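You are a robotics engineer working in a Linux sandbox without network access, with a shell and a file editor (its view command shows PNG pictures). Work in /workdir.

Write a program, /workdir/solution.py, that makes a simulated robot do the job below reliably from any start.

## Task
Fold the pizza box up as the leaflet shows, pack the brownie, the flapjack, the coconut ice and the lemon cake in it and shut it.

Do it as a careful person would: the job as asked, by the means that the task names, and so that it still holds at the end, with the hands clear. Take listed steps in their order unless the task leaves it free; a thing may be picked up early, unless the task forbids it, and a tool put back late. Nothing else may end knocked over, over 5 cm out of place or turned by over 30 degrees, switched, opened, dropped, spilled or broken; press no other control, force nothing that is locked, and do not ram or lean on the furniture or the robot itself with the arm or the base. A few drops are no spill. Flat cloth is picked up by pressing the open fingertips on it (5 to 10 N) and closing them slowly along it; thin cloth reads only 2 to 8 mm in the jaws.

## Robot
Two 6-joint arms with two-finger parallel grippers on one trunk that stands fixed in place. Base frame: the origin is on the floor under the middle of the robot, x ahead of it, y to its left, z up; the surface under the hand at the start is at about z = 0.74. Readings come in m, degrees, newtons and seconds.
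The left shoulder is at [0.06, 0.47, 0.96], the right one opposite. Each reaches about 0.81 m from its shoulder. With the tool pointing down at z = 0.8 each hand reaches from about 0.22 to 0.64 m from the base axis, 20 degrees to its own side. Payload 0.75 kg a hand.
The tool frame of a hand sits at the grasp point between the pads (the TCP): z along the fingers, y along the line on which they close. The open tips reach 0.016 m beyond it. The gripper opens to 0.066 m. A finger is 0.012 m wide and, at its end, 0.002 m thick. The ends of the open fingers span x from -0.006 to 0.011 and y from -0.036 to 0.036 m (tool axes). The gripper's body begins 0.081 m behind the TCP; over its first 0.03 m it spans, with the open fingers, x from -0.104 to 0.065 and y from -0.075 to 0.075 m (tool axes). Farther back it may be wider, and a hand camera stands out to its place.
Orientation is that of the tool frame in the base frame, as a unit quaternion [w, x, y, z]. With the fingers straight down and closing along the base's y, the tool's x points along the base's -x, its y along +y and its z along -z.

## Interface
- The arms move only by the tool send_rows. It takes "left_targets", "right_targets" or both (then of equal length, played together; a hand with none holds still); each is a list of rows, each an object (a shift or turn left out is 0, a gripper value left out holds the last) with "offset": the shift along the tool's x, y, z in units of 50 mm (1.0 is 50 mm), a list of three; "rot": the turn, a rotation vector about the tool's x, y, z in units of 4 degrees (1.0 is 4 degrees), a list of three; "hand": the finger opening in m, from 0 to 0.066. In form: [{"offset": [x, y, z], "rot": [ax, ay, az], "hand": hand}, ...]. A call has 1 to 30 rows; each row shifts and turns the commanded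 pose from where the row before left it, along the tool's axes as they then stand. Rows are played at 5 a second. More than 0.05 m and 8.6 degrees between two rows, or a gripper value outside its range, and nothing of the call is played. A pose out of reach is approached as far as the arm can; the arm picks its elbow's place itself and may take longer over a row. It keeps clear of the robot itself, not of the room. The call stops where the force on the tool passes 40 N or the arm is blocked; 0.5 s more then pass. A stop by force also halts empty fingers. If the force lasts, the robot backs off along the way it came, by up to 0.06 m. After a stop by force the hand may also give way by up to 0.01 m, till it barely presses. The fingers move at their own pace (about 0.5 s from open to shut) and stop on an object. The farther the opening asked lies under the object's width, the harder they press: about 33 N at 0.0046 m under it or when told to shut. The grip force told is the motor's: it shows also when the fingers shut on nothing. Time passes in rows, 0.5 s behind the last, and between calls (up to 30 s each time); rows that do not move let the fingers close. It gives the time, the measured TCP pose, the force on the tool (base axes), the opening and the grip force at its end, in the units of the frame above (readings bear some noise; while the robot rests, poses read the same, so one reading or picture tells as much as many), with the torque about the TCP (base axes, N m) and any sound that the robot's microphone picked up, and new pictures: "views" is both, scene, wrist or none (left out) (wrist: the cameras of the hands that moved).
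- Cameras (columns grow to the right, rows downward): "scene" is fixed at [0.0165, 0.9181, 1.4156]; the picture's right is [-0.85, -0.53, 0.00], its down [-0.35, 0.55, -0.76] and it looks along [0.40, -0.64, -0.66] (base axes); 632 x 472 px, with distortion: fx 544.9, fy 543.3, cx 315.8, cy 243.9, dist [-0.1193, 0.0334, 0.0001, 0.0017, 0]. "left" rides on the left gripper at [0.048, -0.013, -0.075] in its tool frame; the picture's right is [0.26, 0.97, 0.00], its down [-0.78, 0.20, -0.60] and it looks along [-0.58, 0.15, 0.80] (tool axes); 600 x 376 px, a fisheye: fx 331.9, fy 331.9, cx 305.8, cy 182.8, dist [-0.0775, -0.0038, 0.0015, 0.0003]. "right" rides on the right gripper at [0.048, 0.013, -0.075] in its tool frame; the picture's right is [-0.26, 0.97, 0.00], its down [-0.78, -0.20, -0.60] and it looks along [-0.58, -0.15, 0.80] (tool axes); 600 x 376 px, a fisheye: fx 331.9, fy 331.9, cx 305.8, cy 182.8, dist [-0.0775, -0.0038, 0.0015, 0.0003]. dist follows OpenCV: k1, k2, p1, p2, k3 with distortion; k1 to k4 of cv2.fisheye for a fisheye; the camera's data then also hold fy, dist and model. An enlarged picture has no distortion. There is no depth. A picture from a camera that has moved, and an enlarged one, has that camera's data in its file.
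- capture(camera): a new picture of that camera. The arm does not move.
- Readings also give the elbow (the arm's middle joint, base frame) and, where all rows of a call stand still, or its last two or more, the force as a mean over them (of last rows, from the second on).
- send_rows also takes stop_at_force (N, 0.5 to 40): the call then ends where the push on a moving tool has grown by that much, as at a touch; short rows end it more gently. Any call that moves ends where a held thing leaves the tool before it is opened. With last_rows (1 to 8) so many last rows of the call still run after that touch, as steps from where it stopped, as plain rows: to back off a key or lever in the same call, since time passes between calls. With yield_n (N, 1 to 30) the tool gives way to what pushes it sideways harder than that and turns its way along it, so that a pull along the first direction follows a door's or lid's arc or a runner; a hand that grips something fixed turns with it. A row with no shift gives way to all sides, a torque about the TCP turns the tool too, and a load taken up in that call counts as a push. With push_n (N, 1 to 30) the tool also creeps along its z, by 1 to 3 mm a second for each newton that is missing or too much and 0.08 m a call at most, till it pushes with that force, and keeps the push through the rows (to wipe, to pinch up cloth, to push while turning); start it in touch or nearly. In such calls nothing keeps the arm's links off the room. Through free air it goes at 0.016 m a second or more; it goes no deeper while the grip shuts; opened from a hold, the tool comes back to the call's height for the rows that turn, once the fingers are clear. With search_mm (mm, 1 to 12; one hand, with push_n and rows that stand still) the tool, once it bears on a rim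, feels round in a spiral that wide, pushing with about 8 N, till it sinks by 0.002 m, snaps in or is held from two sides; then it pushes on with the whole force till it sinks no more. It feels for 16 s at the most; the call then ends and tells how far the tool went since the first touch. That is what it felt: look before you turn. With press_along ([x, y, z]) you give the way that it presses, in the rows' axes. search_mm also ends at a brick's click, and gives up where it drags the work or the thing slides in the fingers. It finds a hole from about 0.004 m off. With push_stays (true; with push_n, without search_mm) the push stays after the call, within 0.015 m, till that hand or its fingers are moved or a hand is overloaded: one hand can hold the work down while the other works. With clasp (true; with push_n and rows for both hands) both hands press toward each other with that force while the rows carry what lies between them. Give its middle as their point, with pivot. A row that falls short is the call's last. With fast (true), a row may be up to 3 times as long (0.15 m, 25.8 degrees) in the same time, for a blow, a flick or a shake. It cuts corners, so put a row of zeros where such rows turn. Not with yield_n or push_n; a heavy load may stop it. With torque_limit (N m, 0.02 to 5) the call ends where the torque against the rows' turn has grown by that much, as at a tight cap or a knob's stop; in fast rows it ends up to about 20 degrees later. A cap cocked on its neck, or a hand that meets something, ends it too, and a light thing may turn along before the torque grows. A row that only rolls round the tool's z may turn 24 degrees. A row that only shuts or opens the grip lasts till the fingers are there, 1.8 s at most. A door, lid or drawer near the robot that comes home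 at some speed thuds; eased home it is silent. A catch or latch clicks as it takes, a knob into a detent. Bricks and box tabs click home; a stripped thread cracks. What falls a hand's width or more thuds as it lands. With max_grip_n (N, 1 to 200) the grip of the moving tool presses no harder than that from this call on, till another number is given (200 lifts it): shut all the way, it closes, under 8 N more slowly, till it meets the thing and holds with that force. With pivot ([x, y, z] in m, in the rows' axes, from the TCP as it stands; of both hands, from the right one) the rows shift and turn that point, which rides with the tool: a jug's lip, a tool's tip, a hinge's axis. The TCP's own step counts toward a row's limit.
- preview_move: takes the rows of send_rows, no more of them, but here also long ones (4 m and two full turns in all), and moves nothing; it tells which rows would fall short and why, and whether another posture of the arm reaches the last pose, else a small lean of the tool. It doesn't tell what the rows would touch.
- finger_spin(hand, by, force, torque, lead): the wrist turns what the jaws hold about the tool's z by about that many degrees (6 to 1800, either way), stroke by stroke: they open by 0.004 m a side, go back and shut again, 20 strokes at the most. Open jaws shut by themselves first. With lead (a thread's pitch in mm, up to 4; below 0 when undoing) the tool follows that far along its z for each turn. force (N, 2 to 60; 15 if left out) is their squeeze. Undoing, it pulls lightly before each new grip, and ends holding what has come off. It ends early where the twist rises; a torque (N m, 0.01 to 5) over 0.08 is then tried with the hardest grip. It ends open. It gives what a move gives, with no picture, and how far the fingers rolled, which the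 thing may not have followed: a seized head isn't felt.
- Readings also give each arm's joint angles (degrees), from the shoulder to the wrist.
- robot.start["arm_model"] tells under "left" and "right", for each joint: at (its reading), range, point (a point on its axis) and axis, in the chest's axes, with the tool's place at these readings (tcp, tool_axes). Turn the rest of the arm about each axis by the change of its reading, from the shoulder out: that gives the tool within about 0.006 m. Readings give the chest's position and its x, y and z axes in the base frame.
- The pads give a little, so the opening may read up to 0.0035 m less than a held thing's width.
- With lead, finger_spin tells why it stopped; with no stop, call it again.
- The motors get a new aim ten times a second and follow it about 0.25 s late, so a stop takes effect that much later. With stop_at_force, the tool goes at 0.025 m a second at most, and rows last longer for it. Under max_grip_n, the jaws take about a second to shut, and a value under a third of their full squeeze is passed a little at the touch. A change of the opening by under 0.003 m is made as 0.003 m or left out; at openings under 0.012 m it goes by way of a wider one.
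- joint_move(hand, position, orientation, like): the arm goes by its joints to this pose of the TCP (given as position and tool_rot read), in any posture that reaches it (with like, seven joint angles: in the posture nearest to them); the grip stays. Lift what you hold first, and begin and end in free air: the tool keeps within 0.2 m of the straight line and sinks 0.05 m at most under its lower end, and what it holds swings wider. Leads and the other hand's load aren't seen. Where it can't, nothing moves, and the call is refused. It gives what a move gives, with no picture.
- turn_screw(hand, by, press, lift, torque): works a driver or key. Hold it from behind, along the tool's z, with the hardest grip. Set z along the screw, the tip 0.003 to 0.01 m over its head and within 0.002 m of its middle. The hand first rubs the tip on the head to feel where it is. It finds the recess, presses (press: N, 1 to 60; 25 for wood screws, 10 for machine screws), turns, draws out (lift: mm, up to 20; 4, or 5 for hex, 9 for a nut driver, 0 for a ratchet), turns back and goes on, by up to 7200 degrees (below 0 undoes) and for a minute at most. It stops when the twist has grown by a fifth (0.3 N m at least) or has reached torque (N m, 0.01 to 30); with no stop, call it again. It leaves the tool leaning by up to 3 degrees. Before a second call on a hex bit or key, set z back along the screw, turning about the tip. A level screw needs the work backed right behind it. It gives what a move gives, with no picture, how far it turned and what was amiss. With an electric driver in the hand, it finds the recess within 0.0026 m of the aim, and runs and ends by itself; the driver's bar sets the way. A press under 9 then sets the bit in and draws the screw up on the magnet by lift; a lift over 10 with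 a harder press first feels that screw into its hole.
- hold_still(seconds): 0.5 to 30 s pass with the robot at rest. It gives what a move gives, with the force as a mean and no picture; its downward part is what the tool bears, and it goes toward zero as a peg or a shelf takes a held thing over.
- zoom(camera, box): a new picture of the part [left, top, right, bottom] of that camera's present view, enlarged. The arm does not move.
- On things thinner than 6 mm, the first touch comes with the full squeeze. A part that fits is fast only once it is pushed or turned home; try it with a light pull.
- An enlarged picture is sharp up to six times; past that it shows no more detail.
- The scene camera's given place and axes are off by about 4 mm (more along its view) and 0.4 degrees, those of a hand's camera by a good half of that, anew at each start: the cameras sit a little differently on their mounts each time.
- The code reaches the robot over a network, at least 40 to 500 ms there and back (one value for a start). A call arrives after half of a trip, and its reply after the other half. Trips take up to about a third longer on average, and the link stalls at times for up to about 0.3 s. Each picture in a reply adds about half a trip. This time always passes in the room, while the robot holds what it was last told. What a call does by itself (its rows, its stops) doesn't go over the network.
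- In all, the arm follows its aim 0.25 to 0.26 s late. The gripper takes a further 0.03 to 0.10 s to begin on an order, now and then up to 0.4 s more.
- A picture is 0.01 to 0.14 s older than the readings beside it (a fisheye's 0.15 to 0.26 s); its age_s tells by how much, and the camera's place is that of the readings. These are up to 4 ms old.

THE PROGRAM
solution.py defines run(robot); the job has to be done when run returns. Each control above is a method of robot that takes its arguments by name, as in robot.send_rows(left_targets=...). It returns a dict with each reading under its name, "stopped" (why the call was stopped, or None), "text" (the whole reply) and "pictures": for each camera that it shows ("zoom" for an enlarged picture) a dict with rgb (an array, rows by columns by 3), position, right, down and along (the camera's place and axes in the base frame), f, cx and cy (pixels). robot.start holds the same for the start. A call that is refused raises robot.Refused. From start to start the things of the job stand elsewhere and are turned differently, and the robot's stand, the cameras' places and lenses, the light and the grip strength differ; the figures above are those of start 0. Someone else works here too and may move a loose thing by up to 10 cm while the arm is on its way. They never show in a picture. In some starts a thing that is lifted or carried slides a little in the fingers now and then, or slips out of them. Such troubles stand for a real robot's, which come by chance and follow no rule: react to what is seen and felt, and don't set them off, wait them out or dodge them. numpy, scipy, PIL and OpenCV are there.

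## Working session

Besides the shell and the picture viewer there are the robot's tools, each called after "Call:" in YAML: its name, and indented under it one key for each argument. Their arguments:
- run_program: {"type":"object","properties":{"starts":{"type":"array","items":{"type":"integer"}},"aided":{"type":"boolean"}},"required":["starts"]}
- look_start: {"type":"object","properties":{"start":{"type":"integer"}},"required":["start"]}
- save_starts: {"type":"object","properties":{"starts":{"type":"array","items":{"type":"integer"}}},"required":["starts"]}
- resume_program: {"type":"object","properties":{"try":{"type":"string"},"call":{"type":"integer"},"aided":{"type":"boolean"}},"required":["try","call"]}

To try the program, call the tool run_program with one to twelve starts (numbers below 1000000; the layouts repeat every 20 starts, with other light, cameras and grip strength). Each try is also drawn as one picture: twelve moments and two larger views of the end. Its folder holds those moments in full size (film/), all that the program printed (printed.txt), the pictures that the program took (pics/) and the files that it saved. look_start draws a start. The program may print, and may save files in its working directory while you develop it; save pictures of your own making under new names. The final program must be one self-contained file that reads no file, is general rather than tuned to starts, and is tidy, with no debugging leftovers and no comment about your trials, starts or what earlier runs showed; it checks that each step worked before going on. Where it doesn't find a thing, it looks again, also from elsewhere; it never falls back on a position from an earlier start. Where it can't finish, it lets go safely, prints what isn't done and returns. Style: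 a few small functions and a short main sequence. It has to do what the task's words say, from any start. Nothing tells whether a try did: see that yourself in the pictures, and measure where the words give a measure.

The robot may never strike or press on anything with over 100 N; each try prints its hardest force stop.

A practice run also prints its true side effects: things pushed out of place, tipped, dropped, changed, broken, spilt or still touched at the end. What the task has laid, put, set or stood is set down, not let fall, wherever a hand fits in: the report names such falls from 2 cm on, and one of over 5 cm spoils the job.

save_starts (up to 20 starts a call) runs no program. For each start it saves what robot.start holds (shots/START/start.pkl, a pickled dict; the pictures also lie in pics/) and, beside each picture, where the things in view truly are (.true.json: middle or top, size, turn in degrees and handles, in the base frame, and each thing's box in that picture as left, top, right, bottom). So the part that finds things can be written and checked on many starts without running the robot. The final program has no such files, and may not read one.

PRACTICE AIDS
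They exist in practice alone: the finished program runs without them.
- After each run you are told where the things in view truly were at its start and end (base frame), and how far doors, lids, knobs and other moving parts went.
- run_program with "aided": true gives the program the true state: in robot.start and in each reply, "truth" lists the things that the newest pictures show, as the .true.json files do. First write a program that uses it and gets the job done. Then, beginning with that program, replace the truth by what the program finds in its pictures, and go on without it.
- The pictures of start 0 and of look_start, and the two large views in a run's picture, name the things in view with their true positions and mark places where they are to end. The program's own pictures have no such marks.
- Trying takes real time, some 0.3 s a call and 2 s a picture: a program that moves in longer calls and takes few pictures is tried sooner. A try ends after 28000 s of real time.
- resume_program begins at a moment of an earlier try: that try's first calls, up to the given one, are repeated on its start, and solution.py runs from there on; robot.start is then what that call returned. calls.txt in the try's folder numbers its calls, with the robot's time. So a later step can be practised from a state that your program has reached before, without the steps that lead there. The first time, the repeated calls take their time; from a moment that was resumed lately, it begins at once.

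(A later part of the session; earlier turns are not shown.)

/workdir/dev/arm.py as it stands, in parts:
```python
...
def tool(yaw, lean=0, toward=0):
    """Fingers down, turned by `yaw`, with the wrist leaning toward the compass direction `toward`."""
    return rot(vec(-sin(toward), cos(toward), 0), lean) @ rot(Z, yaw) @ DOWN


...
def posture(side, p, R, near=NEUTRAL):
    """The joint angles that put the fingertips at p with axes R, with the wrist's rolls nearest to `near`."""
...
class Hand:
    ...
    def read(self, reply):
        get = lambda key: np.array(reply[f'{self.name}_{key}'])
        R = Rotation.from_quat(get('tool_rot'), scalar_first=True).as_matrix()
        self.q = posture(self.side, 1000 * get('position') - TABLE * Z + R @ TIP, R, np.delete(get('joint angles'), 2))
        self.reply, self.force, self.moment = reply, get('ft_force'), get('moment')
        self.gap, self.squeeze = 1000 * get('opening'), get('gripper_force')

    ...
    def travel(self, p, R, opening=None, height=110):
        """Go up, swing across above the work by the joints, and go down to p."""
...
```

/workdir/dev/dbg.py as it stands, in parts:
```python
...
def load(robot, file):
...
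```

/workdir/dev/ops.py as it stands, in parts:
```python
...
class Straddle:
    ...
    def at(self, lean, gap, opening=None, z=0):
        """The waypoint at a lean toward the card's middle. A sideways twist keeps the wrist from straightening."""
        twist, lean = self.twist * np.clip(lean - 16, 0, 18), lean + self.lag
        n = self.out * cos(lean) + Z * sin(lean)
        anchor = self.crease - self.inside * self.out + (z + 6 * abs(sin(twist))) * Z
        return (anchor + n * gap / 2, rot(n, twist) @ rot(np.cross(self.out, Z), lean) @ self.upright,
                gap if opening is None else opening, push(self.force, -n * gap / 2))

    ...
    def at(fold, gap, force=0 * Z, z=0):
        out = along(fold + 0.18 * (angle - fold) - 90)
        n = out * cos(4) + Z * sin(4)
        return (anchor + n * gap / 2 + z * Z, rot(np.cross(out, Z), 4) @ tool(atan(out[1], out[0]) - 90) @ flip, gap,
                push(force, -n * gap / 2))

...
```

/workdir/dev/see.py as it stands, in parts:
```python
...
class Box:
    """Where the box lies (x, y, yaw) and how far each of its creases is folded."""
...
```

```bash
cd /workdir && cat dev/ops.py
```

```text
# ------------------------------------------------------------------ creasing a flap with one hand
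WIDTH = {'side': 51.5, 'wing': 44.4, 'flap': 42.5, 'inner': 55.4, 'front': 58.5}


def ease(hand, way):
    q, least = NEUTRAL, 99
    for p, R, *_ in way:
        q = posture(hand.side, p, R, q)
        least = min(least, slack(q))
    return least


def fold_of(box, name):
    return box.folds[name] + (box.folds['top'] if name == 'inner' else 0)


class Straddle:
    """A hand astride a crease: one fingertip, `inside` from it, pins the card while the other works the flap."""

    def __init__(self, hand, box, name):
        _, crease, outward, _ = PANELS['top' if name == 'inner' else name]
        self.hand, self.crease, self.out = hand, box.at(*crease, 3), box.axes() @ vec(cos(outward), sin(outward), 0)
        self.upright = tool(box.place[2] - (90 if outward % 180 == 0 else 0))
        self.width, self.rest = WIDTH[name.split()[-1]], fold_of(box, name)
        self.rolled, self.reached = name == 'front', self.rest
        self.detour = 10 * self.out * (self.rolled and self.rest < 15)
        self.inside = min(40, 62 - self.width * cos(self.rest) - 0.06 * self.rest)
        self.force, self.wanted, self.extra, self.lean, self.lag = 0 * Z, 18 * Z, Z - self.out, 0, 0
        self.twist = max((0, 1, -1), key=lambda twist: min(14, ease(hand, self.sweep(twist))))

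    def sweep(self, twist):
        self.twist = twist
        return [self.at(lean, 60) for lean in range(0, 46, 5)]

    def at(self, lean, gap, opening=None, z=0):
        """The waypoint at a lean toward the card's middle. A sideways twist keeps the wrist from straightening."""
        twist, lean = self.twist * np.clip(lean - 16, 0, 18), lean + self.lag
        n = self.out * cos(lean) + Z * sin(lean)
        anchor = self.crease - self.inside * self.out + (z + 6 * abs(sin(twist))) * Z
        return (anchor + n * gap / 2, rot(n, twist) @ rot(np.cross(self.out, Z), lean) @ self.upright,
                gap if opening is None else opening, push(self.force, -n * gap / 2))

    def step(self, press, drag, lean, gap, opening, squeeze):
        """Go to a lean, pressing down and dragging inward, with corrections for how the last step ended."""
        hand, wanted = self.hand, press * Z + drag * self.out
        self.extra = np.clip(self.extra + (0.4, 0.4, 0.5) * (self.wanted - hand.force), (-7, -7, -8), (7, 7, 14))
        self.wanted, self.force = wanted, -wanted - self.extra
        n = hand.pose()[1][:, 1]
        self.lag = np.clip(self.lag + 0.5 * (self.lean - np.degrees(np.arctan(n[2] / (n @ self.out)))), -4, 4) * (lean > 5)
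        self.lean = lean
        return hand.move(self.at(lean, gap, opening), step=8, max_grip_n=squeeze)

    def share(self):
        """The part of the press that the pinning fingertip bears."""
        hand = self.hand
        turning = 1000 * hand.moment @ np.cross(Z, self.out) + TIP[2] * hand.force @ self.out
        return 0.5 + turning / (hand.gap * max(hand.force[2], 5))

    def land(self):
        """Set both fingertips down, the outer one as low as it will go."""
        self.lean = -3.7 if self.rest < 4 else -2
        p, *rest = self.at(self.lean, OPEN, z=self.width * sin(self.rest) + 8)
        self.hand.move(*[(p + self.detour + z * Z, *rest) for z in (55, 0) if self.detour.any()], (p, *rest))
        self.hand.settle(2.5)
        way, self.force = self.at(self.lean, OPEN), -14 * Z
        done = self.hand.move(way, self.at(self.lean, OPEN), step=15)
        while done and self.share() < 0.2 and self.lean < 0:
            done = self.step(20, 0, self.lean + 0.35, OPEN, OPEN, 6)
        return done

    def rise(self, lean):
        """The flap's angle less the hand's lean, while the flap's edge stays where it met the finger."""
        return np.degrees(np.arcsin(min(0.75, sin(self.rest) + self.inside / self.width * sin(lean))))

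    def span(self, lean):
        return self.inside * cos(lean) + self.width * cos(self.rise(lean))

    def least(self, angle, lean):
        """The fingers' gap at which the flap stands at `angle`."""
        if angle - lean < 86:
            return self.inside * cos(lean) + self.width * cos(angle + 4 - lean)
        return self.inside * sin(angle) / sin(angle - lean)

    def angle(self):
        """How far the flap is folded, going by the fingers' gap."""
        angles = np.arange(self.lean, 175.0)
        return np.interp(-self.hand.gap, [-self.least(angle, self.lean) for angle in angles], angles)

    def pinched(self, angle):
        """Lean over with the flap's edge between the fingers; tells whether the edge stayed with them."""
        hand, firm = self.hand, np.interp(self.rest + 5 * self.rolled, (3, 4, 9), (1, 0.5, 0))
        for lean in (self.lean + 0.7, 0, 2, 6, 10, 14, 19, 25, 31) if firm > 0.7 else (2, 8, 15, 22, 29, 36, 41, 45):
            hold = firm * np.interp(lean, (-3, 0, 2, 6, 19, 31), (0.1, 0.35, 0.75, 1, 1, 0.8))
            squeeze = 7.5 - lean / 10 + 11 * hold
            gap, least = hand.gap + self.span(lean) - self.span(self.lean), self.least(angle, lean) if lean > 9 else 0
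            done = self.step(22 + 9.5 * min(firm, 0.4 + hold), max(min(4, lean / 4), 12 * hold), lean,
                             max(least, gap - 0.5), max(least - 1, gap - 3 - squeeze / 4), squeeze)
            if not done or self.rise(lean) < 22 and hand.gap < gap - 2.5 - squeeze / 8 and lean > 2:
                return False
            self.reached = lean + self.rise(lean) + 2 if self.rise(lean) < 22 else self.angle()
            if self.reached > angle - 4:
                break
        return firm < 0.7

    def fold(self, angle):
        """Pinch the flap's edge, lean the hand and close it, till the flap is at `angle` or goes no farther."""
        hand = self.hand
        if not (self.land() and self.step(20, 0, self.lean, 62, 60, 6) and hand.grip(54, 6) and self.pinched(angle)):
            return
        least = self.least(angle, 45)
        while self.reached < angle - 4 and self.rise(45) > 22:
            gap = hand.gap
            if not self.step(24, 4, 45, max(least, gap - 5), max(least - 2, gap - 7), 5 if gap > 0.75 * self.inside else 14):
                return
            self.reached = self.angle()
            if hand.gap > gap - 1:
                return

    def leave(self):
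        """Let the flap spring back while the card is still pinned, then lift off."""
        hand = self.hand
        self.force, self.lag = -16 * Z, 0
        hand.move(self.at(self.lean, hand.gap + 3), self.at(self.lean / 2, OPEN), self.at(1, OPEN), step=12, max_grip_n=200)
        self.force = 0 * Z
        p, *rest = self.at(1, OPEN, z=4)
        hand.move((p, *rest), (p - 8 * self.rolled * self.out + 10 * Z, *rest), (p - 8 * self.rolled * self.out + 100 * Z, *rest))


def crease(hand, box, name, enough, angle, dwell=0, place=None):
    for _ in range(8):
        if place is not None and np.any(abs(box.place - place) > (25, 35, 14)):
            hover(hand, box)
            carry(hand, box, 'far side', place)
        hand.travel(*Straddle(hand, box, name).at(0, OPEN, z=120)[:3])
        locate(box, hand)
        straddle = Straddle(hand, box, name)
        if straddle.rest >= enough:
            return
        straddle.fold(angle)
        log('  reached', round(straddle.reached), 'true', round(fold_of(true_box(), name)))
        if dwell and straddle.reached > angle - 25:
            hand.robot.hold_still(seconds=dwell)
        straddle.leave()
    raise Trouble(name + ' would not fold')


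# ------------------------------------------------------------------ taking a standing panel by its faces
def point_on(box, name, u, v):
    """Where the point (u, v) of the flat blank now is, on the named panel."""
    R, t = (part[NAMES.index(name)] for part in box.frames())
    return R @ vec(u, v, 1.5) + t


def take(hand, way):
    """Grip a standing panel at the first waypoint of whichever of two opposite yaws suits the arm."""
    way = max(([(p, R @ rot(Z, flip), None, load) for p, R, load in way] for flip in (0, 180)), key=lambda way: min(25, ease(hand, way)))
    p, R = way[0][:2]
    hand.travel(p + 50 * Z, R, 34)
    hand.go(p, R)
    hand.grip(0, 28)
    return way


def let_go(hand):
    p, R = hand.goal()
    hand.move((p, R, None, FREE))
    hand.grip(20, 200)
    hand.go(p + 50 * Z, R)


def carry(hand, box, name, place):
    """Slide the box to a new place by a standing side."""
    u = 115 * np.sign(PANELS[name][1][0])
    boxes = [Box(box.place + t * (place - box.place), box.folds) for t in (0, 0.5, 1)]
    way = take(hand, [(point_on(b, name, u, 0), tool(b.place[2] - 90), FREE) for b in boxes])
    hand.move(*way, step=20)
    let_go(hand)
    box.place = np.array(place, float)


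def best_flip(hand, way):
    """No turn or a half turn of the hand about its fingers, whichever suits the arm along the waypoints."""
    return max((rot(Z, flip) for flip in (0, 180)), key=lambda F: min(25, ease(hand, [(p, R @ F) for p, R, *_ in way])))


def turn_ear(hand, box, name, angle, dwell=0):
    """Pin the card with one fingertip where the ear is to go and draw the ear up to it with the other."""
    su, sv = np.sign(PANELS[name][1])
    rest, along = box.folds[name], lambda fold: box.axes() @ vec(-su * sin(fold), sv * cos(fold), 0)
    anchor, flip = box.at(86.5 * su, 88.3 * sv, 3) + (40 if rest < 20 else 44 if rest < 52 else 48) * along(angle), np.eye(3)

    def at(fold, gap, force=0 * Z, z=0):
        out = along(fold + 0.18 * (angle - fold) - 90)
        n = out * cos(4) + Z * sin(4)
        return (anchor + n * gap / 2 + z * Z, rot(np.cross(out, Z), 4) @ tool(atan(out[1], out[0]) - 90) @ flip, gap,
                push(force, -n * gap / 2))

    flip, force = best_flip(hand, [at(rest, OPEN), at((rest + angle) / 2, 30), at(angle, 0)]), -11 * Z
    hand.travel(*at(rest, OPEN, z=110)[:3])
    hand.move(at(rest, OPEN, z=62), at(rest, OPEN, z=6), at(rest, OPEN), at(rest, OPEN, force))
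    back = 0.58 * (angle - 12)
    for fold, squeeze in zip([*np.linspace(rest, angle, 6)[1:], (2 * angle + back) / 3, (angle + 2 * back) / 3, back], [8] * 5 + [200] * 3):
        force = force + (0.3, 0.3, 0.6) * (hand.force - 16 * Z)
        hand.move(at(fold, min(OPEN, 66 * sin(angle - fold)), force), step=8, max_grip_n=squeeze)
        if dwell and fold == angle:
            hand.robot.hold_still(seconds=dwell)
    hand.move(at(back, OPEN, z=2), at(back, OPEN, z=70))


def roll_over(hand, box):
    """With the front wall half up, push the inner wall down over the ears and pinch the two walls together."""
    R = tool(box.place[2], 15, box.place[2])
    at = lambda inner, z, gap, press=0: (box.at(30, inner - gap / 2, z), R, gap, push(-press * Z))
    _, v, z = (point_on(box, 'inner', 0, -189) - box.at(0, 0)) @ box.axes()
    hand.travel(*at(v - 2, 120, 52)[:3])
    hand.move(at(v - 2, z + 8, 52), at(v + 8, z - 6, 50), at(-74, 60, 48, 4), step=12)
    hand.move(at(-60, 54, 44, 10), at(-52, 53, 44, 14), step=6)
    for _ in range(4):
        hand.move(at(-56, 58, 42, 2), at(-58, 58, 40, 2), step=4)
        hand.move(at(-62, 44, 36, 5), at(-68, 36, 28, 10), step=5, max_grip_n=14)
        if hand.pose()[0][2] < 44:
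            break
    hand.move(at(-76, 26, 19, 10), at(-82, 20, 11, 6), step=5, max_grip_n=14)
    hand.grip(0, 20)
    hand.move((at(-83, 19, 10)[0], R, None, push(-6 * Z)))
    hand.grip(0, 8)


def press_top(hand, box):
    R = tool(box.place[2] + 90, 22, box.place[2] - 135)
    hand.travel(box.at(-62, -87, 130) + 60 * (R @ -Z), R, 0)
    hand.go(box.at(-62, -87, 66), R)
    hand.settle(1.5)
    for press in (8, 16, 22, 28, 32):
        hand.go(box.at(-62, -87, 56), R, load=push(-press * Z))
        snap(hand.robot, 'left')
    hand.go(box.at(-62, -87, 66), R)
    hand.go(box.at(-62, -87, 130) + 60 * (R @ -Z), R)


def hover(hand, box, u=0, v=0):
    hand.travel(box.at(u, v, 130), tool(box.place[2] - 90), OPEN)
    locate(box, hand)
```

```bash
cd /workdir && cat dev/cal.py dev/dbg.py dev/e_loc.py dev/e1.py dev/e_run.py; cat mk.sh sum.sh lg.sh show.py
```

```text
# ------------------------------------------------------------------ calibration
def sighting(view, box):
    """The camera's pose in the box frame, measured in one picture of the flat blank, with its covariance."""
    _, nudge, covariance, support = view.fit(box, (0.01, 0.01), (20, 5), {})
    pivot, R = view.eye + view.axes @ vec(0, 30, 100) + nudge[:3], rot(nudge[3:]) @ view.axes
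    noise = covariance[3:9, 3:9] + np.diag(np.repeat([0.9, 0.2], 3) ** 2)
    B = box.axes()
    return view.hand, view.q, (pivot - box.at(0, 0)) @ B, B.T @ R, np.linalg.inv(np.linalg.cholesky(noise)), support


def adjust(hands, box, sightings):
    """Find the joint offsets, camera mounts and box place that explain the sightings; returns their misfits."""
    def misfits(x):
        B, errors = rot(Z, x[2]), []
        for hand, q, pivot, R, whiten, _ in sightings:
            eye, axes = hand.camera(q, *x[3:].reshape(2, 2, 6)[hands.index(hand)])
            shift = B @ pivot + vec(*x[:2], 0) - eye - axes @ vec(0, 30, 100)
            errors.append(whiten @ np.r_[shift, rotvec(B @ R @ axes.T)])
        return np.array(errors)

    sd = np.tile(np.repeat([2.5, 2.5, 0.3], (6, 3, 3)), 2)
    x = np.r_[box.place, np.ravel([(hand.offsets, hand.mount_error) for hand in hands])]
    x = least_squares(lambda x: np.r_[misfits(x).ravel(), x[3:] / sd], x, loss='soft_l1', f_scale=2, ftol=1e-4).x
    box.place = x[:3]
    for hand, (offsets, mount_error) in zip(hands, x[3:].reshape(2, 2, 6)):
        hand.offsets, hand.mount_error = offsets, mount_error
    return norm(misfits(x))


def park(hand):
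    hand.travel(vec(270, 400 * hand.side, 200), tool(0), OPEN, height=max(130, hand.goal()[0][2]))


# Viewpoints: x, y from the box's middle, z, then yaw, lean and the direction of the lean.
SURVEY = {'left': [(290, 110, 170, 0, 0, 0), (340, 220, 130, -90, 0, 0), (380, 320, 150, -120, 20, 90),
                   (300, 100, 120, -90, 35, 0), (400, 100, 120, -90, 35, 180), (330, 0, 130, 0, 30, 90),
                   (330, 40, 130, 90, 10, 90), (330, 200, 140, 90, 30, 90), (300, 260, 140, 0, 25, -90)],
          'right': [(300, -250, 200, 60, 10, -110), (340, -260, 130, 90, 0, 0), (300, -170, 130, 0, 30, -90),
                    (330, -150, 130, -90, 40, -110), (380, -220, 150, 130, 20, 180), (260, -220, 140, 45, 20, 0)]}


def calibrate(left, right):
    """Find the flat blank and use it as a target to calibrate both arms and their cameras."""
    box, sightings = Box((350, 200, 0)), []
    left.travel(vec(270, 240, 260), tool(0), OPEN)
    left.look().search(box, 200, 45)
    for hand in (left, right):
        for i, (x, dy, z, *attitude) in enumerate(SURVEY[hand.name]):
            p, R = vec(x, box.place[1] + dy, z), tool(*attitude)
            while slack(posture(hand.side, p, R)) < 6 and abs(p[1]) < 470:
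                p[1] += 20 * hand.side
            hand.travel(p, R)
            view, seen = hand.look(), Box(box.place)
            if i < 3:
                view.search(seen, 50, 9)
            sightings.append(sighting(view, seen))
            misfit = adjust([left, right], box, [s for s in sightings if s[-1] > 40])
        park(hand)
    log([int(s[-1]) for s in sightings], misfit)
    return box



import pickle, time, os, re, copy
np.set_printoptions(suppress=True, linewidth=200, precision=1)
LOG = open('log.txt', 'w')
START = int(re.findall(r'start(\d+)', os.getcwd())[0])
TRUE = {'left side': 'near side', 'right side': 'far side', 'left front ear': 'near front ear', 'right front ear': 'far front ear', 'left back ear': 'near back ear',
        'right back ear': 'far back ear', 'front wall': 'front', 'wall top': 'top', 'inner wall': 'inner', 'back wall': 'back', 'lid': 'lid', 'left lid wing': 'near wing',
        'right lid wing': 'far wing', 'lid flap': 'flap'}
SHORT = {'near side': 'NS', 'far side': 'FS', 'near front ear': 'nf', 'far front ear': 'ff', 'near back ear': 'nb', 'far back ear': 'fb', 'front': 'F', 'top': 'T', 'inner': 'I',
         'back': 'B', 'lid': 'lid', 'near wing': 'nw', 'far wing': 'fw', 'flap': 'fl', 'floor': ''}
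KNOWN, SHOWN, LAST, CALLS, VERBOSE = {}, {}, {}, [0], [True]
def log(*a): print(*a, file=LOG, flush=True)
def truth(reply):
    T = {t['name'].replace('pizza box ', ''): t for t in reply.get('truth', [])}
    LAST.update(T)
    KNOWN.update({TRUE[k]: t['now'] for k, t in T.items() if k in TRUE})
    return T
def true_box():
    b = LAST['pizza box']
    return Box([b['centre'][0] * 1000, b['centre'][1] * 1000, b['yaw']], {**dict.fromkeys(NAMES, 0.0), **KNOWN})
def angles(reply):
    T = truth(reply); s = ''
    for k, v in KNOWN.items():
        if abs(v - SHOWN.get(k, 0)) > 1.5: s += f' {SHORT[k]}={v:.0f}'; SHOWN[k] = v
    if 'pizza box' in T:
        b = T['pizza box']; t = f' [{b["centre"][0]*1000:.0f},{b["centre"][1]*1000:.0f},{b["yaw"]:.0f}' + (f' tilt{b["tilt"]}]' if b['tilt'] else ']')
        if t != SHOWN.get('box'): s += t; SHOWN['box'] = t
    return s
def ints(v): return ','.join(f'{x:.0f}' for x in v)
def trace(h):
    (p, R), (g, G) = h.pose(), h.goal(); r = h.reply
    words = [l[:200] for l in r['text'].split('\n') if any(w in l for w in ('sound', 'heard', 'short', 'reach', 'click', 'thud', 'clear of'))]
    a = angles(r)
    if VERBOSE[0] or words or r['stopped']:
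        log(f'{h.name[0]}#{CALLS[0]} @{ints(g)} e{ints(p - g)} F{ints(h.force)} M{ints(100 * np.array(r[h.name + "_moment"])[:2])} a{ints(10 * rotvec(R @ G.T)[:2])} g{h.gap:.1f}/{h.squeeze:.0f}{a}', (r['stopped'] or '')[:100], *words)
class Counted:
    def __init__(s, robot): s.robot, s.start, s.Refused = robot, robot.start, robot.Refused
    def __getattr__(s, k):
        f = getattr(s.robot, k)
        def call(**o):
            CALLS[0] += 1
            r = f(**o); truth(r)
            if r.get('stopped'): log('  STOP', r['stopped'][:90], [ints(r[k]) for k in ('left_ft_force', 'right_ft_force')])
            return r
        return call
_play = Hand.play
def play(self, steps, **o):
    ok = _play(self, steps, **o); trace(self); return ok
Hand.play = play
_look = Hand.look
def look(self):
    was, VERBOSE[0] = VERBOSE[0], False
    v = _look(self); VERBOSE[0] = was
    pickle.dump(dict(picture=v.picture, name=self.name, q=v.q, eye=v.eye, axes=v.axes, mount=self.mount, offsets=self.offsets, mount_error=self.mount_error, t=self.reply['t'], gap=self.gap,
                     truth=dict(LAST), known=dict(KNOWN)), open(f'view{CALLS[0]:04d}.pkl', 'wb'))
    return v
Hand.look = look
def snap(robot, cam='scene'): robot.capture(camera=cam)
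def save(name, hands, **things):
    """Checkpoint for resume_program."""
    state = dict(hands=[{k: v for k, v in vars(h).items() if k not in ('robot', 'reply')} for h in hands], known=KNOWN, last=LAST, calls=CALLS[0],
                 things={k: (type(v).__name__, {a: b for a, b in vars(v).items()}) if hasattr(v, '__dict__') else (None, v) for k, v in things.items()})
    pickle.dump(state, open(f'ck_{name}.pkl', 'wb')); log('CKPT', name, CALLS[0])
def load(robot, file):
    state = pickle.load(open(file, 'rb')); hands = []
    for d in state['hands']:
        h = Hand.__new__(Hand); vars(h).update(d); h.robot, h.reply = robot, robot.start; hands.append(h)
    KNOWN.update(state['known']); LAST.update(state['last']); CALLS[0] = state['calls']; things = {}
    for k, (cls, v) in state['things'].items():
        if cls: things[k] = globals()[cls].__new__(globals()[cls]); vars(things[k]).update(v)
        else: things[k] = v
    return hands, things
def resumed(robot):
    """The checkpoint that this run resumes from, if any."""
    if robot.start['t'] > 0:
        import glob
        tag = open('/workdir/dev/resume.txt').read().split()
        return load(robot, glob.glob(f'/workdir/runs/{tag[0]}_start{START}/ck_{tag[1]}.pkl')[0])
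def calibrated(robot):
    """Both hands and the box, from the cache if this start has been surveyed before."""
    left, right = Hand(robot, 'left'), Hand(robot, 'right')
    file = f'/workdir/cache/cal{START}.pkl'
    VERBOSE[0] = False
    park(right)
    if os.path.exists(file):
        place, left.offsets, left.mount_error, right.offsets, right.mount_error = pickle.load(open(file, 'rb')); box = Box(place)
    else:
        box = calibrate(left, right)
        pickle.dump((box.place, left.offsets, left.mount_error, right.offsets, right.mount_error), open(file, 'wb'))
    VERBOSE[0] = True
    return left, right, box
def locate(box, hand):
    view = hand.look()
    box.folds.update(KNOWN)
    seen, nudge, cov, support = view.fit(box, (8, 3), (0.5, 0.15), {})
    t = true_box().place
    box.place = seen.place if support > 40 and abs(seen.place - t).max() < 5 else t
    log('  seen', seen.place - t, 'n', support, t, {SHORT[k]: round(v) for k, v in KNOWN.items() if abs(v) > 1})
def st_far(L, R, box):
    crease(L, box, 'far side', 75, 139, 15)
def st_near(L, R, box):
    carry(L, box, 'far side', vec(385, 200, 0))
    crease(L, box, 'near side', 75, 139, 15)
def st_inner(L, R, box):
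    crease(L, box, 'inner', 80, 170, 10, vec(360, 250, 0))
def st_ears(L, R, box):
    hover(L, box)
    carry(L, box, 'far side', vec(370, 220, 0))
    for _ in range(3):
        for name in ('near front ear', 'far front ear', 'far back ear', 'near back ear'):
            if box.folds[name] < 64:
                log('--', name)
                turn_ear(L, box, name, min(136, box.folds[name] + 82), 10)
                hover(L, box)
def st_front(L, R, box):
    crease(L, box, 'front', 44, 94, 15, vec(360, 220, 0))
def st_move(L, R, box):
    carry(L, box, 'near side', vec(358, 190, 0))
    carry(L, box, 'far side', vec(350, 150, 0))
    hover(L, box, 0, 0)
def st_roll(L, R, box):
    roll_over(L, box)
    box.place = true_box().place
    press_top(R, box)
    snap(L.robot)
    L.grip(30, 200)
    L.go(box.at(30, -88, 120))
    hover(L, box, 0, -60)
def st_wings(L, R, box):
    crease(L, box, 'far wing', 80, 160, 0, vec(360, 130, 0))
    crease(L, box, 'near wing', 80, 160, 0, vec(400, 130, 0))
def st_flap(L, R, box):
    crease(L, box, 'flap', 52, 110, 0, vec(400, 100, 0))
STAGES = 'far near ears inner front roll'.split()
def run(robot):
    robot = Counted(robot)
    state, todo = resumed(robot), STAGES
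    if state:
        (left, right), box = state[0], state[1]['box']
        tag = open('/workdir/dev/resume.txt').read().split()
        todo = tag[2:] or STAGES[STAGES.index(tag[1]) + 1:]
    else:
        left, right, box = calibrated(robot)
    for name in todo:
        log('---', name)
        try:
            globals()['st_' + name](left, right, box)
        except Trouble as e:
            log('TROUBLE', e); return
        save(name, (left, right), box=box)
#!/bin/bash
cd /workdir; out=""; for f in "$@"; do out="$out dev/$f.py"; done; cat $out > solution.py; python3 -m py_compile solution.py; date
#!/bin/bash
# compact summary of the newest run
N=600 W=170 G="${G:-seen|---|STOP|CKPT|TROUBLE|reached}" ./lg.sh $1 | python3 -c "
import sys,re
old={};out=''
for l in sys.stdin:
    l=l.strip()
    if l.startswith('=='): old={};out+='\n'+l[-12:]
    elif l.startswith('---'): out+='\n '+l[4:]+':'
    elif l.startswith('seen'):
        m=re.search(r'n \d+ \[(.*?)\] (\{.*)',l); d=dict((k,int(v)) for k,v in re.findall(r\"'(\w+)': (-?\d+)\",m[2]))
        out+=' ['+','.join(x.strip('.') for x in m[1].split())+']'+''.join(f'{k}={v} ' for k,v in d.items() if abs(v-old.get(k,0))>2); old.update({k:v for k,v in d.items() if abs(v-old.get(k,0))>2})
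    elif l.startswith('STOP'): out+=' STOP'+(re.findall(r'at (\d+) N',l) or ['slip'])[0]
    elif l.startswith('reached'): out+=' r'+l[8:].replace(' true ','/')
    else: out+=' '+l
print(out)"
#!/bin/bash
# lg.sh [start] : log of the newest run (env N,F,W,G=grep pattern,R=run)
n=${R:-$(ls /workdir/runs | tail -1 | cut -c1-3)}
for d in /workdir/runs/${n}_start${1:-*}; do echo "== $d"; sed 's/stopped (\(left\|right\) hand): the held thing left.*/SLIP/' $d/log.txt | grep -E -e "${G:-.}" | cut -c1-${W:-170} | tail -n +${F:-1} | head -${N:-80}; done
#!/usr/bin/env python3
"""show.py RUNGLOB [pattern] [from] [count]: contact sheet of a run's pictures -> tmp/a.png"""
import sys;sys.path.insert(0,'/workdir/tmp')
from viz import *
import re,os
d=sorted(glob.glob('/workdir/runs/'+sys.argv[1]+'*'))[-1] if sys.argv[1]!='last' else max(glob.glob('/workdir/runs/*'),key=lambda x:(os.path.basename(x)[:3],os.path.getmtime(x)))
pat=sys.argv[2] if len(sys.argv)>2 else '.';a=int(sys.argv[3]) if len(sys.argv)>3 else 0;n=int(sys.argv[4]) if len(sys.argv)>4 else 9
fs=[f for f in sorted(glob.glob(d+'/pics/*.png'))+sorted(glob.glob(d+'/*.png')) if re.search(pat,os.path.basename(f)) and not os.path.basename(f).startswith(('000','film'))]
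print(d,len(fs));fs=fs[a:][:n];ims=[]
for f in fs:
    im=cv2.imread(f);cv2.putText(im,os.path.basename(f)[:-4],(5,22),0,.7,(0,255,0),2);ims.append(im)
k=len(ims);sheet(ims,3 if k<=9 and k!=4 else 4,size=(500,374) if k<=9 and k!=4 else (400,300))
```

```bash
cd /workdir && ls runs/040_start38 runs/040_start38/pics runs/040_start38/film | head -80; ./sum.sh; ls tmp | head -80; ls cache
```

```text
runs/040_start38:
calls.txt
ck_move.pkl
film
film.png
log.txt
pics
printed.txt
solution.py
view0596.pkl

runs/040_start38/film:
00_685s.png
01_685s.png
02_723s.png
03_723s.png
04_723s.png
05_723s.png
06_775s.png
07_775s.png
08_775s.png
09_775s.png
10_802s.png
11_802s.png

runs/040_start38/pics:
631_left.json
631_left.png
650_left.json
650_left.png

/040_start38
 move: [356,150,0]F=49 nf=83 I=73 NS=84 ff=79 FS=80 nb=78 fb=80  CKPT move 596
 roll: TROUBLE the left arm cannot reach far enough
a.png
b.png
c.png
jfit.py
kin.py
lib.py
m0.png
m12.png
m18.png
m6.png
maps.py
mosaic.png
mosaic.py
pnp.py
stiff.py
t1.py
t2.py
trk.py
viz.py
cal18.pkl
cal38.pkl
cal58.pkl
cal78.pkl
```

View /workdir/start0/pics/000_scene.png

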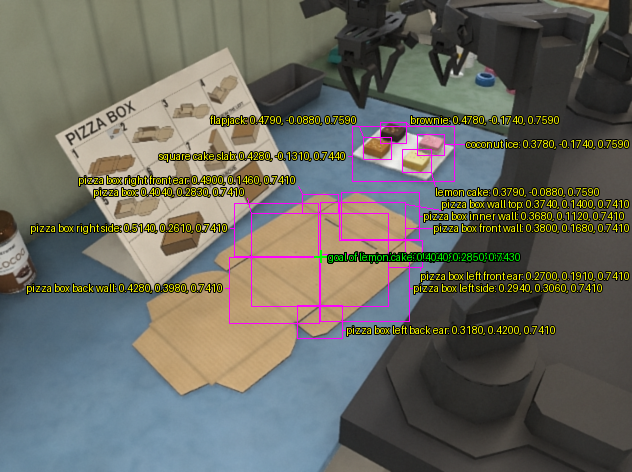

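```bash
cd /workdir && cat tmp/lib.py && cat > tmp/t3.py <<'E'
exec(open('/workdir/tmp/lib.py').read())
import pickle
st=pickle.load(open('/workdir/runs/040_start38/ck_move.pkl','rb'))
print(st['hands'][0]['offsets'],st['hands'][1]['offsets'])
b=st['things']['box'][1]; box=Box(b['place'],b['folds']); print(box.place,box.folds)
for lean,tw in ((0,0),(15,0),(15,90),(15,130),(15,180),(10,0)):
  for u in (0,30):
    R=tool(0,lean,tw)
    print(lean,tw,u,[ (posture(1,box.at(u,v,z),R)).round() for v,z in ((-130,120),(-88,20))])
E
python3 tmp/t3.py; sed -n 1,200p runs/039_start38/log.txt | tail -5; N=400 F=1 R=039 ./lg.sh | tail -45
```

```text
import sys,glob,pickle,os
for f in ('arm','see','cal'): exec(open(f'/workdir/dev/{f}.py').read())
np.set_printoptions(suppress=True, linewidth=200, precision=2)
[ 1.14 -0.06  0.08 -2.66 -0.15 -0.44] [ 0.85  0.15 -0.25 -1.55 -0.24 -1.82]
[356.28 148.16  -0.41] {'floor': 0.0, 'front': 49.0, 'top': -0.2, 'inner': 73.4, 'back': -0.0, 'lid': -0.1, 'flap': 0.0, 'near side': 84.0, 'near wing': 0.3, 'near front ear': 83.2, 'near back ear': 77.9, 'far side': 79.9, 'far wing': 0.5, 'far front ear': 78.6, 'far back ear': 80.4}
0 0 0 [array([57., 43., 59.,  0., 78., 57.]), array([54., 44., 78.,  0., 58., 54.])]
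0 0 30 [array([54., 47., 51.,  0., 82., 54.]), array([51., 47., 71.,  0., 62., 51.])]
15 0 0 [array([52., 53., 42., 12., 94., 52.]), array([49., 51., 65., 12., 74., 45.])]
15 0 30 [array([ 50.,  62.,  23.,  12., 104.,  52.]), array([47., 56., 55., 11., 79., 44.])]
15 90 0 [array([53., 34., 78., 11., 57., 48.]), array([50., 38., 92., 15., 40., 39.])]
15 90 30 [array([50., 37., 71., 11., 61., 46.]), array([47., 41., 86., 15., 43., 37.])]
15 130 0 [array([57., 32., 81., -2., 53., 59.]), array([54., 36., 95., -2., 34., 56.])]
15 130 30 [array([54., 35., 75., -1., 55., 55.]), array([51., 39., 90., -1., 36., 52.])]
15 180 0 [array([ 62.,  37.,  72., -15.,  65.,  67.]), array([ 59.,  40.,  88., -18.,  46.,  71.])]
15 180 30 [array([ 59.,  40.,  66., -14.,  67.,  64.]), array([ 56.,  42.,  83., -17.,  48.,  67.])]
10 0 0 [array([53., 49., 49.,  8., 88., 53.]), array([51., 49., 69.,  8., 69., 47.])]
10 0 30 [array([51., 56., 36.,  8., 95., 51.]), array([48., 53., 61.,  8., 73., 46.])]
l#608 @364,143,5 e-0,-4,0 F-2,0,12 M16,9 a-3,-3 g30.1/0 T=52 [370,231,-3] 
l#609 @362,143,110 e0,-2,-0 F-0,0,-2 M-2,-3 a2,1 g29.4/2 T=38 I=116 [369,215,-2 tilt13] 
l#610 @363,171,130 e-1,-0,0 F2,-2,-0 M-2,0 a1,3 g66.0/0 F=52 nf=83 T=28 I=85 NS=84 ff=82 FS=83 [368,206,-2] 
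  seen [ 1.5  0.4 -0.3] n 59 [368. 206.  -2.] {'F': 52, 'nf': 83, 'T': 28, 'I': 85, 'NS': 84, 'ff': 82, 'FS': 83, 'nb': 78, 'fb': 80}
CKPT roll 612
l#563 @358,112,33 e-1,-0,-3 F0,0,1 M4,-1 a-1,0 g65.9/0 
l#564 @358,112,2 e0,-1,2 F1,2,23 M86,11 a-4,-4 g66.0/1 
l#565 @358,114,2 e0,-1,2 F-2,3,24 M83,9 a-4,1 g60.7/2 
l#566 @358,114,2 e1,1,2 F-2,4,24 M86,16 a-4,4 g55.7/4 
l#567 @358,118,4 e0,0,2 F-1,-2,16 M53,17 a-2,-2 g50.9/1 F=37 
l#568 @359,120,6 e-0,0,1 F-1,-4,17 M45,16 a10,-9 g46.6/0 F=47 
l#569 @359,123,9 e-1,1,0 F-1,-7,20 M40,12 a22,-18 g40.5/0 F=62 ff=80 FS=74 
l#570 @359,127,11 e-2,0,1 F3,-9,22 M27,7 a21,-32 g35.9/0 F=76 nf=86 ff=85 
l#571 @359,130,12 e-2,1,0 F0,-7,23 M25,4 a26,-37 g29.1/0 F=90 nf=90 T=-0 I=73 ff=95 
  reached 92 true 90
l#573 @358,112,4 e2,1,2 F-6,9,25 M92,17 a-7,3 g66.0/0 F=52 nf=83 ff=76 [365,231,-3] 
l#574 @359,120,108 e1,-3,1 F-1,2,-1 M-3,-2 a-6,-6 g66.0/0 
l#575 @358,112,123 e-2,0,0 F-1,2,-0 M-1,0 a-1,0 g66.0/0 
  seen [-0.6  0.4  0.5] n 67 [365. 231.  -3.] {'F': 52, 'nf': 83, 'I': 73, 'NS': 80, 'ff': 76, 'FS': 74, 'nb': 78, 'fb': 80}
CKPT front 577
--- roll
l#578 @362,171,130 e2,-0,-1 F2,-3,-2 M2,3 a3,-0 g66.0/0 
  seen [1.1 0.2 0.4] n 57 [365. 231.  -3.] {'F': 52, 'nf': 83, 'I': 73, 'NS': 80, 'ff': 76, 'FS': 74, 'nb': 78, 'fb': 80}
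start [   0.  -104.7   79.4]
l#582 @360,99,115 e-1,1,-2 F-2,4,0 M-5,-1 a3,-0 g52.0/0 
l#583 @360,99,87 e-2,1,1 F1,-0,0 M-3,1 a2,-2 g52.0/0 
l#584 @360,99,87 e-3,2,-3 F-1,2,1 M-5,-2 a4,2 g52.0/0 I=75 
l#585 @360,99,87 e-3,1,-3 F-2,2,0 M0,-6 a5,4 g52.0/0 
l#586 @360,99,87 e-2,-0,-3 F-2,2,-0 M1,-2 a3,2 g52.0/0 
l#587 @361,110,73 e2,-1,-2 F2,-2,0 M8,5 a-3,-2 g49.0/0 I=94 
l#588 @362,133,57 e3,-8,11 F0,-4,6 M23,3 a-12,-8 g49.0/0 F=62 T=2 I=99 ff=88 [366,232,-3] 
l#590 @362,147,48 e3,-9,17 F-3,0,14 M36,17 a-14,-12 g43.2/2 F=72 nf=85 ff=103 
l#591 @362,151,39 e9,-0,14 F-4,4,24 M62,27 a-9,-11 g40.9/2 F=92 nf=101 T=5 ff=138 FS=92 [370,224,-2] 
l#593 @363,152,30 e10,-2,22 F-9,8,33 M78,38 a-10,-12 g38.1/12 T=2 I=101 [371,222,-2] 
  STOP stopped in row 1 (left hand): the force on the tool passed its limit at 43 N (the readings ['1,-1,-0', '0,0,-0']
l#595 @373,146,53 e-1,1,1 F-1,1,1 M4,-4 a2,2 g38.4/1 F=86 nf=89 I=104 ff=109 FS=87 [373,224,-2] 
l#597 @362,146,19 e9,-1,15 F-0,1,22 M32,11 a-12,-15 g25.0/10 F=90 T=18 I=125 NS=86 ff=90 [373,225,-2] 
l#598 @362,144,18 e9,-1,10 F-1,3,18 M11,1 a-6,-11 g20.4/11 T=31 
l#600 @362,144,18 e9,-2,8 F2,-0,11 M5,3 a-7,-12 g16.9/11 T=39 
l#601 @362,143,16 e8,-3,6 F2,-2,16 M11,-4 a-8,-12 g14.9/12 T=46 NS=87 
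l#602 @362,143,14 e3,-2,-5 F4,-4,9 M-3,-1 a0,-5 g9.1/11 T=57 I=122 [371,229,-3] 
l#603 @362,143,11 e1,-1,-6 F4,-3,17 M-5,-3 a2,-5 g8.9/13 T=58 [370,230,-3] 
l#604 @362,143,8 e2,-1,-3 F2,-3,23 M6,18 a2,-5 g8.8/12 I=120 
l#605 @364,143,5 e-0,-0,-0 F-3,5,14 M13,2 a2,-2 g8.8/12 
l#606 @364,143,5 e-0,-0,0 F-3,5,12 M-2,-21 a1,0 g8.3/33 
l#608 @364,143,5 e-0,-4,0 F-2,0,12 M16,9 a-3,-3 g30.1/0 T=52 [370,231,-3] 
l#609 @362,143,110 e0,-2,-0 F-0,0,-2 M-2,-3 a2,1 g29.4/2 T=38 I=116 [369,215,-2 tilt13] 
l#610 @363,171,130 e-1,-0,0 F2,-2,-0 M-2,0 a1,3 g66.0/0 F=52 nf=83 T=28 I=85 NS=84 ff=82 FS=83 [368,206,-2] 
  seen [ 1.5  0.4 -0.3] n 59 [368. 206.  -2.] {'F': 52, 'nf': 83, 'T': 28, 'I': 85, 'NS': 84, 'ff': 82, 'FS': 83, 'nb': 78, 'fb': 80}
CKPT roll 612
```

```bash
cd /workdir && python3 - <<'E'
import re
s=open('dev/ops.py').read()
s=s.replace("R = tool(box.place[2], 15, box.place[2])","R = tool(box.place[2], 11, box.place[2])").replace("hand.travel(*at(v - 2, 120, 52)[:3])","hand.travel(*at(v - 2, 108, 52)[:3], height=108)")
open('dev/ops.py','w').write(s)
E
echo "040 move roll" > dev/resume.txt; ./mk.sh arm see cal ops dbg e_loc e1 e_run
```

```text
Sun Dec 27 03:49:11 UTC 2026
```

Call:
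resume_program:
  try: "040_start38"
  call: 596
  aided: true

```text
start 38: the program ran to its end; ended at 838 s after 32 calls; force stops 0; side effects: none; picture: runs/041_start38/film.png
truly, at the start (base frame, m): pizza box middle [0.392, 0.191, 0.741], turned 3.0 degrees; brownie middle [0.499, -0.299, 0.759], turned -117.0 degrees; pizza box inside top [0.392, 0.192, 0.743], turned 3.0 degrees; flapjack middle [0.537, -0.222, 0.759], turned -115.0 degrees; coconut ice middle [0.409, -0.255, 0.759], turned -113.0 degrees; lemon cake middle [0.448, -0.178, 0.759], turned -116.0 degrees; pizza box front wall middle [0.397, 0.074, 0.741], turned to -0.0 degrees (shut 90.0, open 0.0); pizza box left front ear middle [0.285, 0.068, 0.741], turned to -0.0 degrees (shut 90.0, open 0.0); pizza box wall top middle [0.398, 0.045, 0.741], turned to -0.0 degrees (shut 90.0, open 0.0); pizza box inner wall middle [0.399, 0.016, 0.741], turned to 0.0 degrees (shut 90.0, open 0.0); pizza box left side middle [0.28, 0.186, 0.741], turned to 0.0 degrees (shut 90.0, open 0.0); pizza box right front ear middle [0.509, 0.078, 0.741], turned to -0.0 degrees (shut 90.0, open 0.0); pizza box right side middle [0.504, 0.196, 0.741], turned to 0.0 degrees (shut 90.0, open 0.0); pizza box back wall middle [0.386, 0.308, 0.741], turned to -0.0 degrees (shut 90.0, open 0.0); pizza box left back ear middle [0.275, 0.302, 0.741], turned to 0.0 degrees (shut 90.0, open 0.0); square cake slab middle [0.473, -0.238, 0.744], turned -116.0 degrees
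truly, at the end (base frame, m): pizza box middle [0.366, 0.131, 0.741], turned -1.0 degrees; brownie middle [0.499, -0.299, 0.759], turned -117.0 degrees; pizza box inside top [0.366, 0.133, 0.743], turned -1.0 degrees; flapjack middle [0.537, -0.222, 0.759], turned -115.0 degrees; coconut ice middle [0.409, -0.255, 0.759], turned -113.0 degrees; lemon cake middle [0.448, -0.178, 0.759], turned -116.0 degrees; pizza box inner wall middle [0.364, 0.033, 0.794], turned to 80.9 degrees (shut 90.0, open 0.0); pizza box wall top middle [0.363, 0.009, 0.786], turned to 34.6 degrees (shut 90.0, open 0.0); pizza box left front ear middle [0.305, 0.041, 0.769], turned to 84.2 degrees (shut 90.0, open 0.0); pizza box front wall middle [0.364, 0.024, 0.762], turned to 53.3 degrees (shut 90.0, open 0.0); pizza box right front ear middle [0.424, 0.038, 0.769], turned to 84.2 degrees (shut 90.0, open 0.0); pizza box left side middle [0.278, 0.133, 0.767], turned to 85.6 degrees (shut 90.0, open 0.0); pizza box right side middle [0.455, 0.129, 0.767], turned to 85.6 degrees (shut 90.0, open 0.0); pizza box left back ear middle [0.308, 0.227, 0.769], turned to 77.7 degrees (shut 90.0, open 0.0); pizza box right back ear middle [0.429, 0.222, 0.769], turned to 80.3 degrees (shut 90.0, open 0.0); pizza box back wall middle [0.369, 0.248, 0.742], turned to 0.1 degrees (shut 90.0, open 0.0)
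truly, parts that move: pizza box front wall turns from 90 (shut) to 0 (open) degrees: -0 at the start, -0 to 90.6 on the way, 53.3 at the end; pizza box left front ear turns from 90 (shut) to 0 (open) degrees: -0 at the start, -0 to 90 on the way, 84.2 at the end; pizza box wall top turns from 90 (shut) to 0 (open) degrees: -0 at the start, -0.3 to 74.4 on the way, 34.6 at the end; pizza box inner wall turns from 90 (shut) to 0 (open) degrees: 0 at the start, 0 to 137.8 on the way, 80.9 at the end; pizza box left side turns from 90 (shut) to 0 (open) degrees: 0 at the start, 0 to 89.7 on the way, 85.6 at the end; pizza box right front ear turns from 90 (shut) to 0 (open) degrees: -0 at the start, -0 to 129.4 on the way, 84.2 at the end; pizza box right side turns from 90 (shut) to 0 (open) degrees: 0 at the start, 0 to 92.1 on the way, 85.6 at the end; pizza box back wall turns from 90 (shut) to 0 (open) degrees: -0 at the start, -0.9 to 1 on the way, 0.1 at the end
```

```bash
cd /workdir && ./lg.sh; ./show.py last
```

```text
== /workdir/runs/041_start38
--- roll
l#597 @385,12,108 e-1,1,-3 F-4,6,-0 M-2,-2 a0,2 g51.9/0 F=49 nf=83 I=73 NS=84 ff=79 FS=80 nb=78 fb=80 [356,150,0] 
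l#598 @386,50,60 e-2,0,3 F2,-4,4 M12,7 a-1,-6 g48.8/0 F=69 nf=86 T=3 I=103 ff=101 [357,152,0] 
l#599 @386,74,53 e-1,1,-0 F0,-6,10 M18,4 a14,-18 g42.5/0 F=88 nf=89 ff=129 FS=92 
l#600 @386,70,58 e-2,-1,1 F-2,2,0 M0,-5 a0,-7 g39.7/0 F=78 nf=87 ff=87 FS=82 [357,154,0] 
l#601 @386,66,36 e1,6,-9 F-2,2,5 M-2,3 a18,-7 g28.7/2 F=90 nf=90 T=7 I=138 NS=88 ff=90 FS=88 [360,150,-1] 
l#602 @386,60,20 e2,5,1 F-4,6,12 M16,7 a12,-6 g18.3/10 T=31 I=131 
l#603 @386,60,20 e3,3,-1 F-1,1,8 M6,14 a6,-8 g14.9/16 T=40 I=128 [361,149,-1] 
l#604 @386,60,19 e3,2,-1 F-2,3,8 M2,6 a5,-10 g12.2/17 T=46 I=126 
l#605 @386,60,19 e3,1,-2 F-1,1,8 M7,5 a4,-10 g11.6/7 T=51 I=123 
r#606 @281,47,186 e-0,2,-3 F-0,-4,-0 M1,1 a-2,1 g0.0/25 T=56 I=121 
r#607 @297,63,66 e-2,-1,-0 F-2,-3,0 M-3,-1 a-4,3 g0.0/26 
r#608 @297,63,66 e1,2,1 F-1,-2,1 M-2,3 a4,-0 g0.0/25 
r#609 @297,63,66 e1,2,1 F-0,-2,1 M4,3 a6,-2 g0.0/24 
r#610 @297,63,66 e1,2,0 F-0,-0,0 M5,-2 a3,-3 g0.0/26 T=58 
r#611 @297,63,56 e-2,-1,-1 F-1,-2,15 M-7,-3 a-2,7 g0.0/26 T=63 I=116 
r#613 @297,63,56 e-2,-1,-1 F0,-1,19 M7,-12 a1,14 g0.0/25 T=66 I=114 
r#615 @297,63,56 e-2,-1,-2 F2,1,28 M16,-14 a7,20 g0.0/25 T=72 I=108 
r#617 @297,63,56 e-2,-1,-2 F3,4,34 M13,-20 a7,23 g0.0/25 T=74 I=106 
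r#619 @297,63,56 e-2,-1,-2 F3,2,38 M12,-22 a9,29 g0.0/25 [361,149,-1 tilt1] 
r#621 @297,63,66 e2,-1,-3 F-0,0,-2 M7,-1 a-6,5 g0.0/25 T=70 I=110 [361,149,-1] 
r#622 @281,47,186 e3,-1,-3 F-0,0,-1 M3,-4 a-3,-0 g0.0/26 
l#624 @386,60,19 e0,4,-10 F0,0,1 M1,3 a12,-3 g30.1/1 F=88 T=49 I=105 [361,143,-1] 
l#625 @389,60,120 e2,-1,-3 F0,0,-2 M-1,-6 a3,-3 g30.2/0 [368,133,1 tilt16] 
l#626 @360,89,130 e1,-0,-0 F2,-4,-0 M1,4 a2,-3 g66.0/0 F=53 T=35 I=81 NS=86 FS=86 [366,131,-1] 
  seen [ 1.4 -0.3 -0.3] n 63 [366. 131.  -1.] {'F': 53, 'nf': 84, 'T': 35, 'I': 81, 'NS': 86, 'ff': 84, 'FS': 86, 'nb': 78, 'fb': 80}
CKPT roll 628
/workdir/runs/041_start38 8
```

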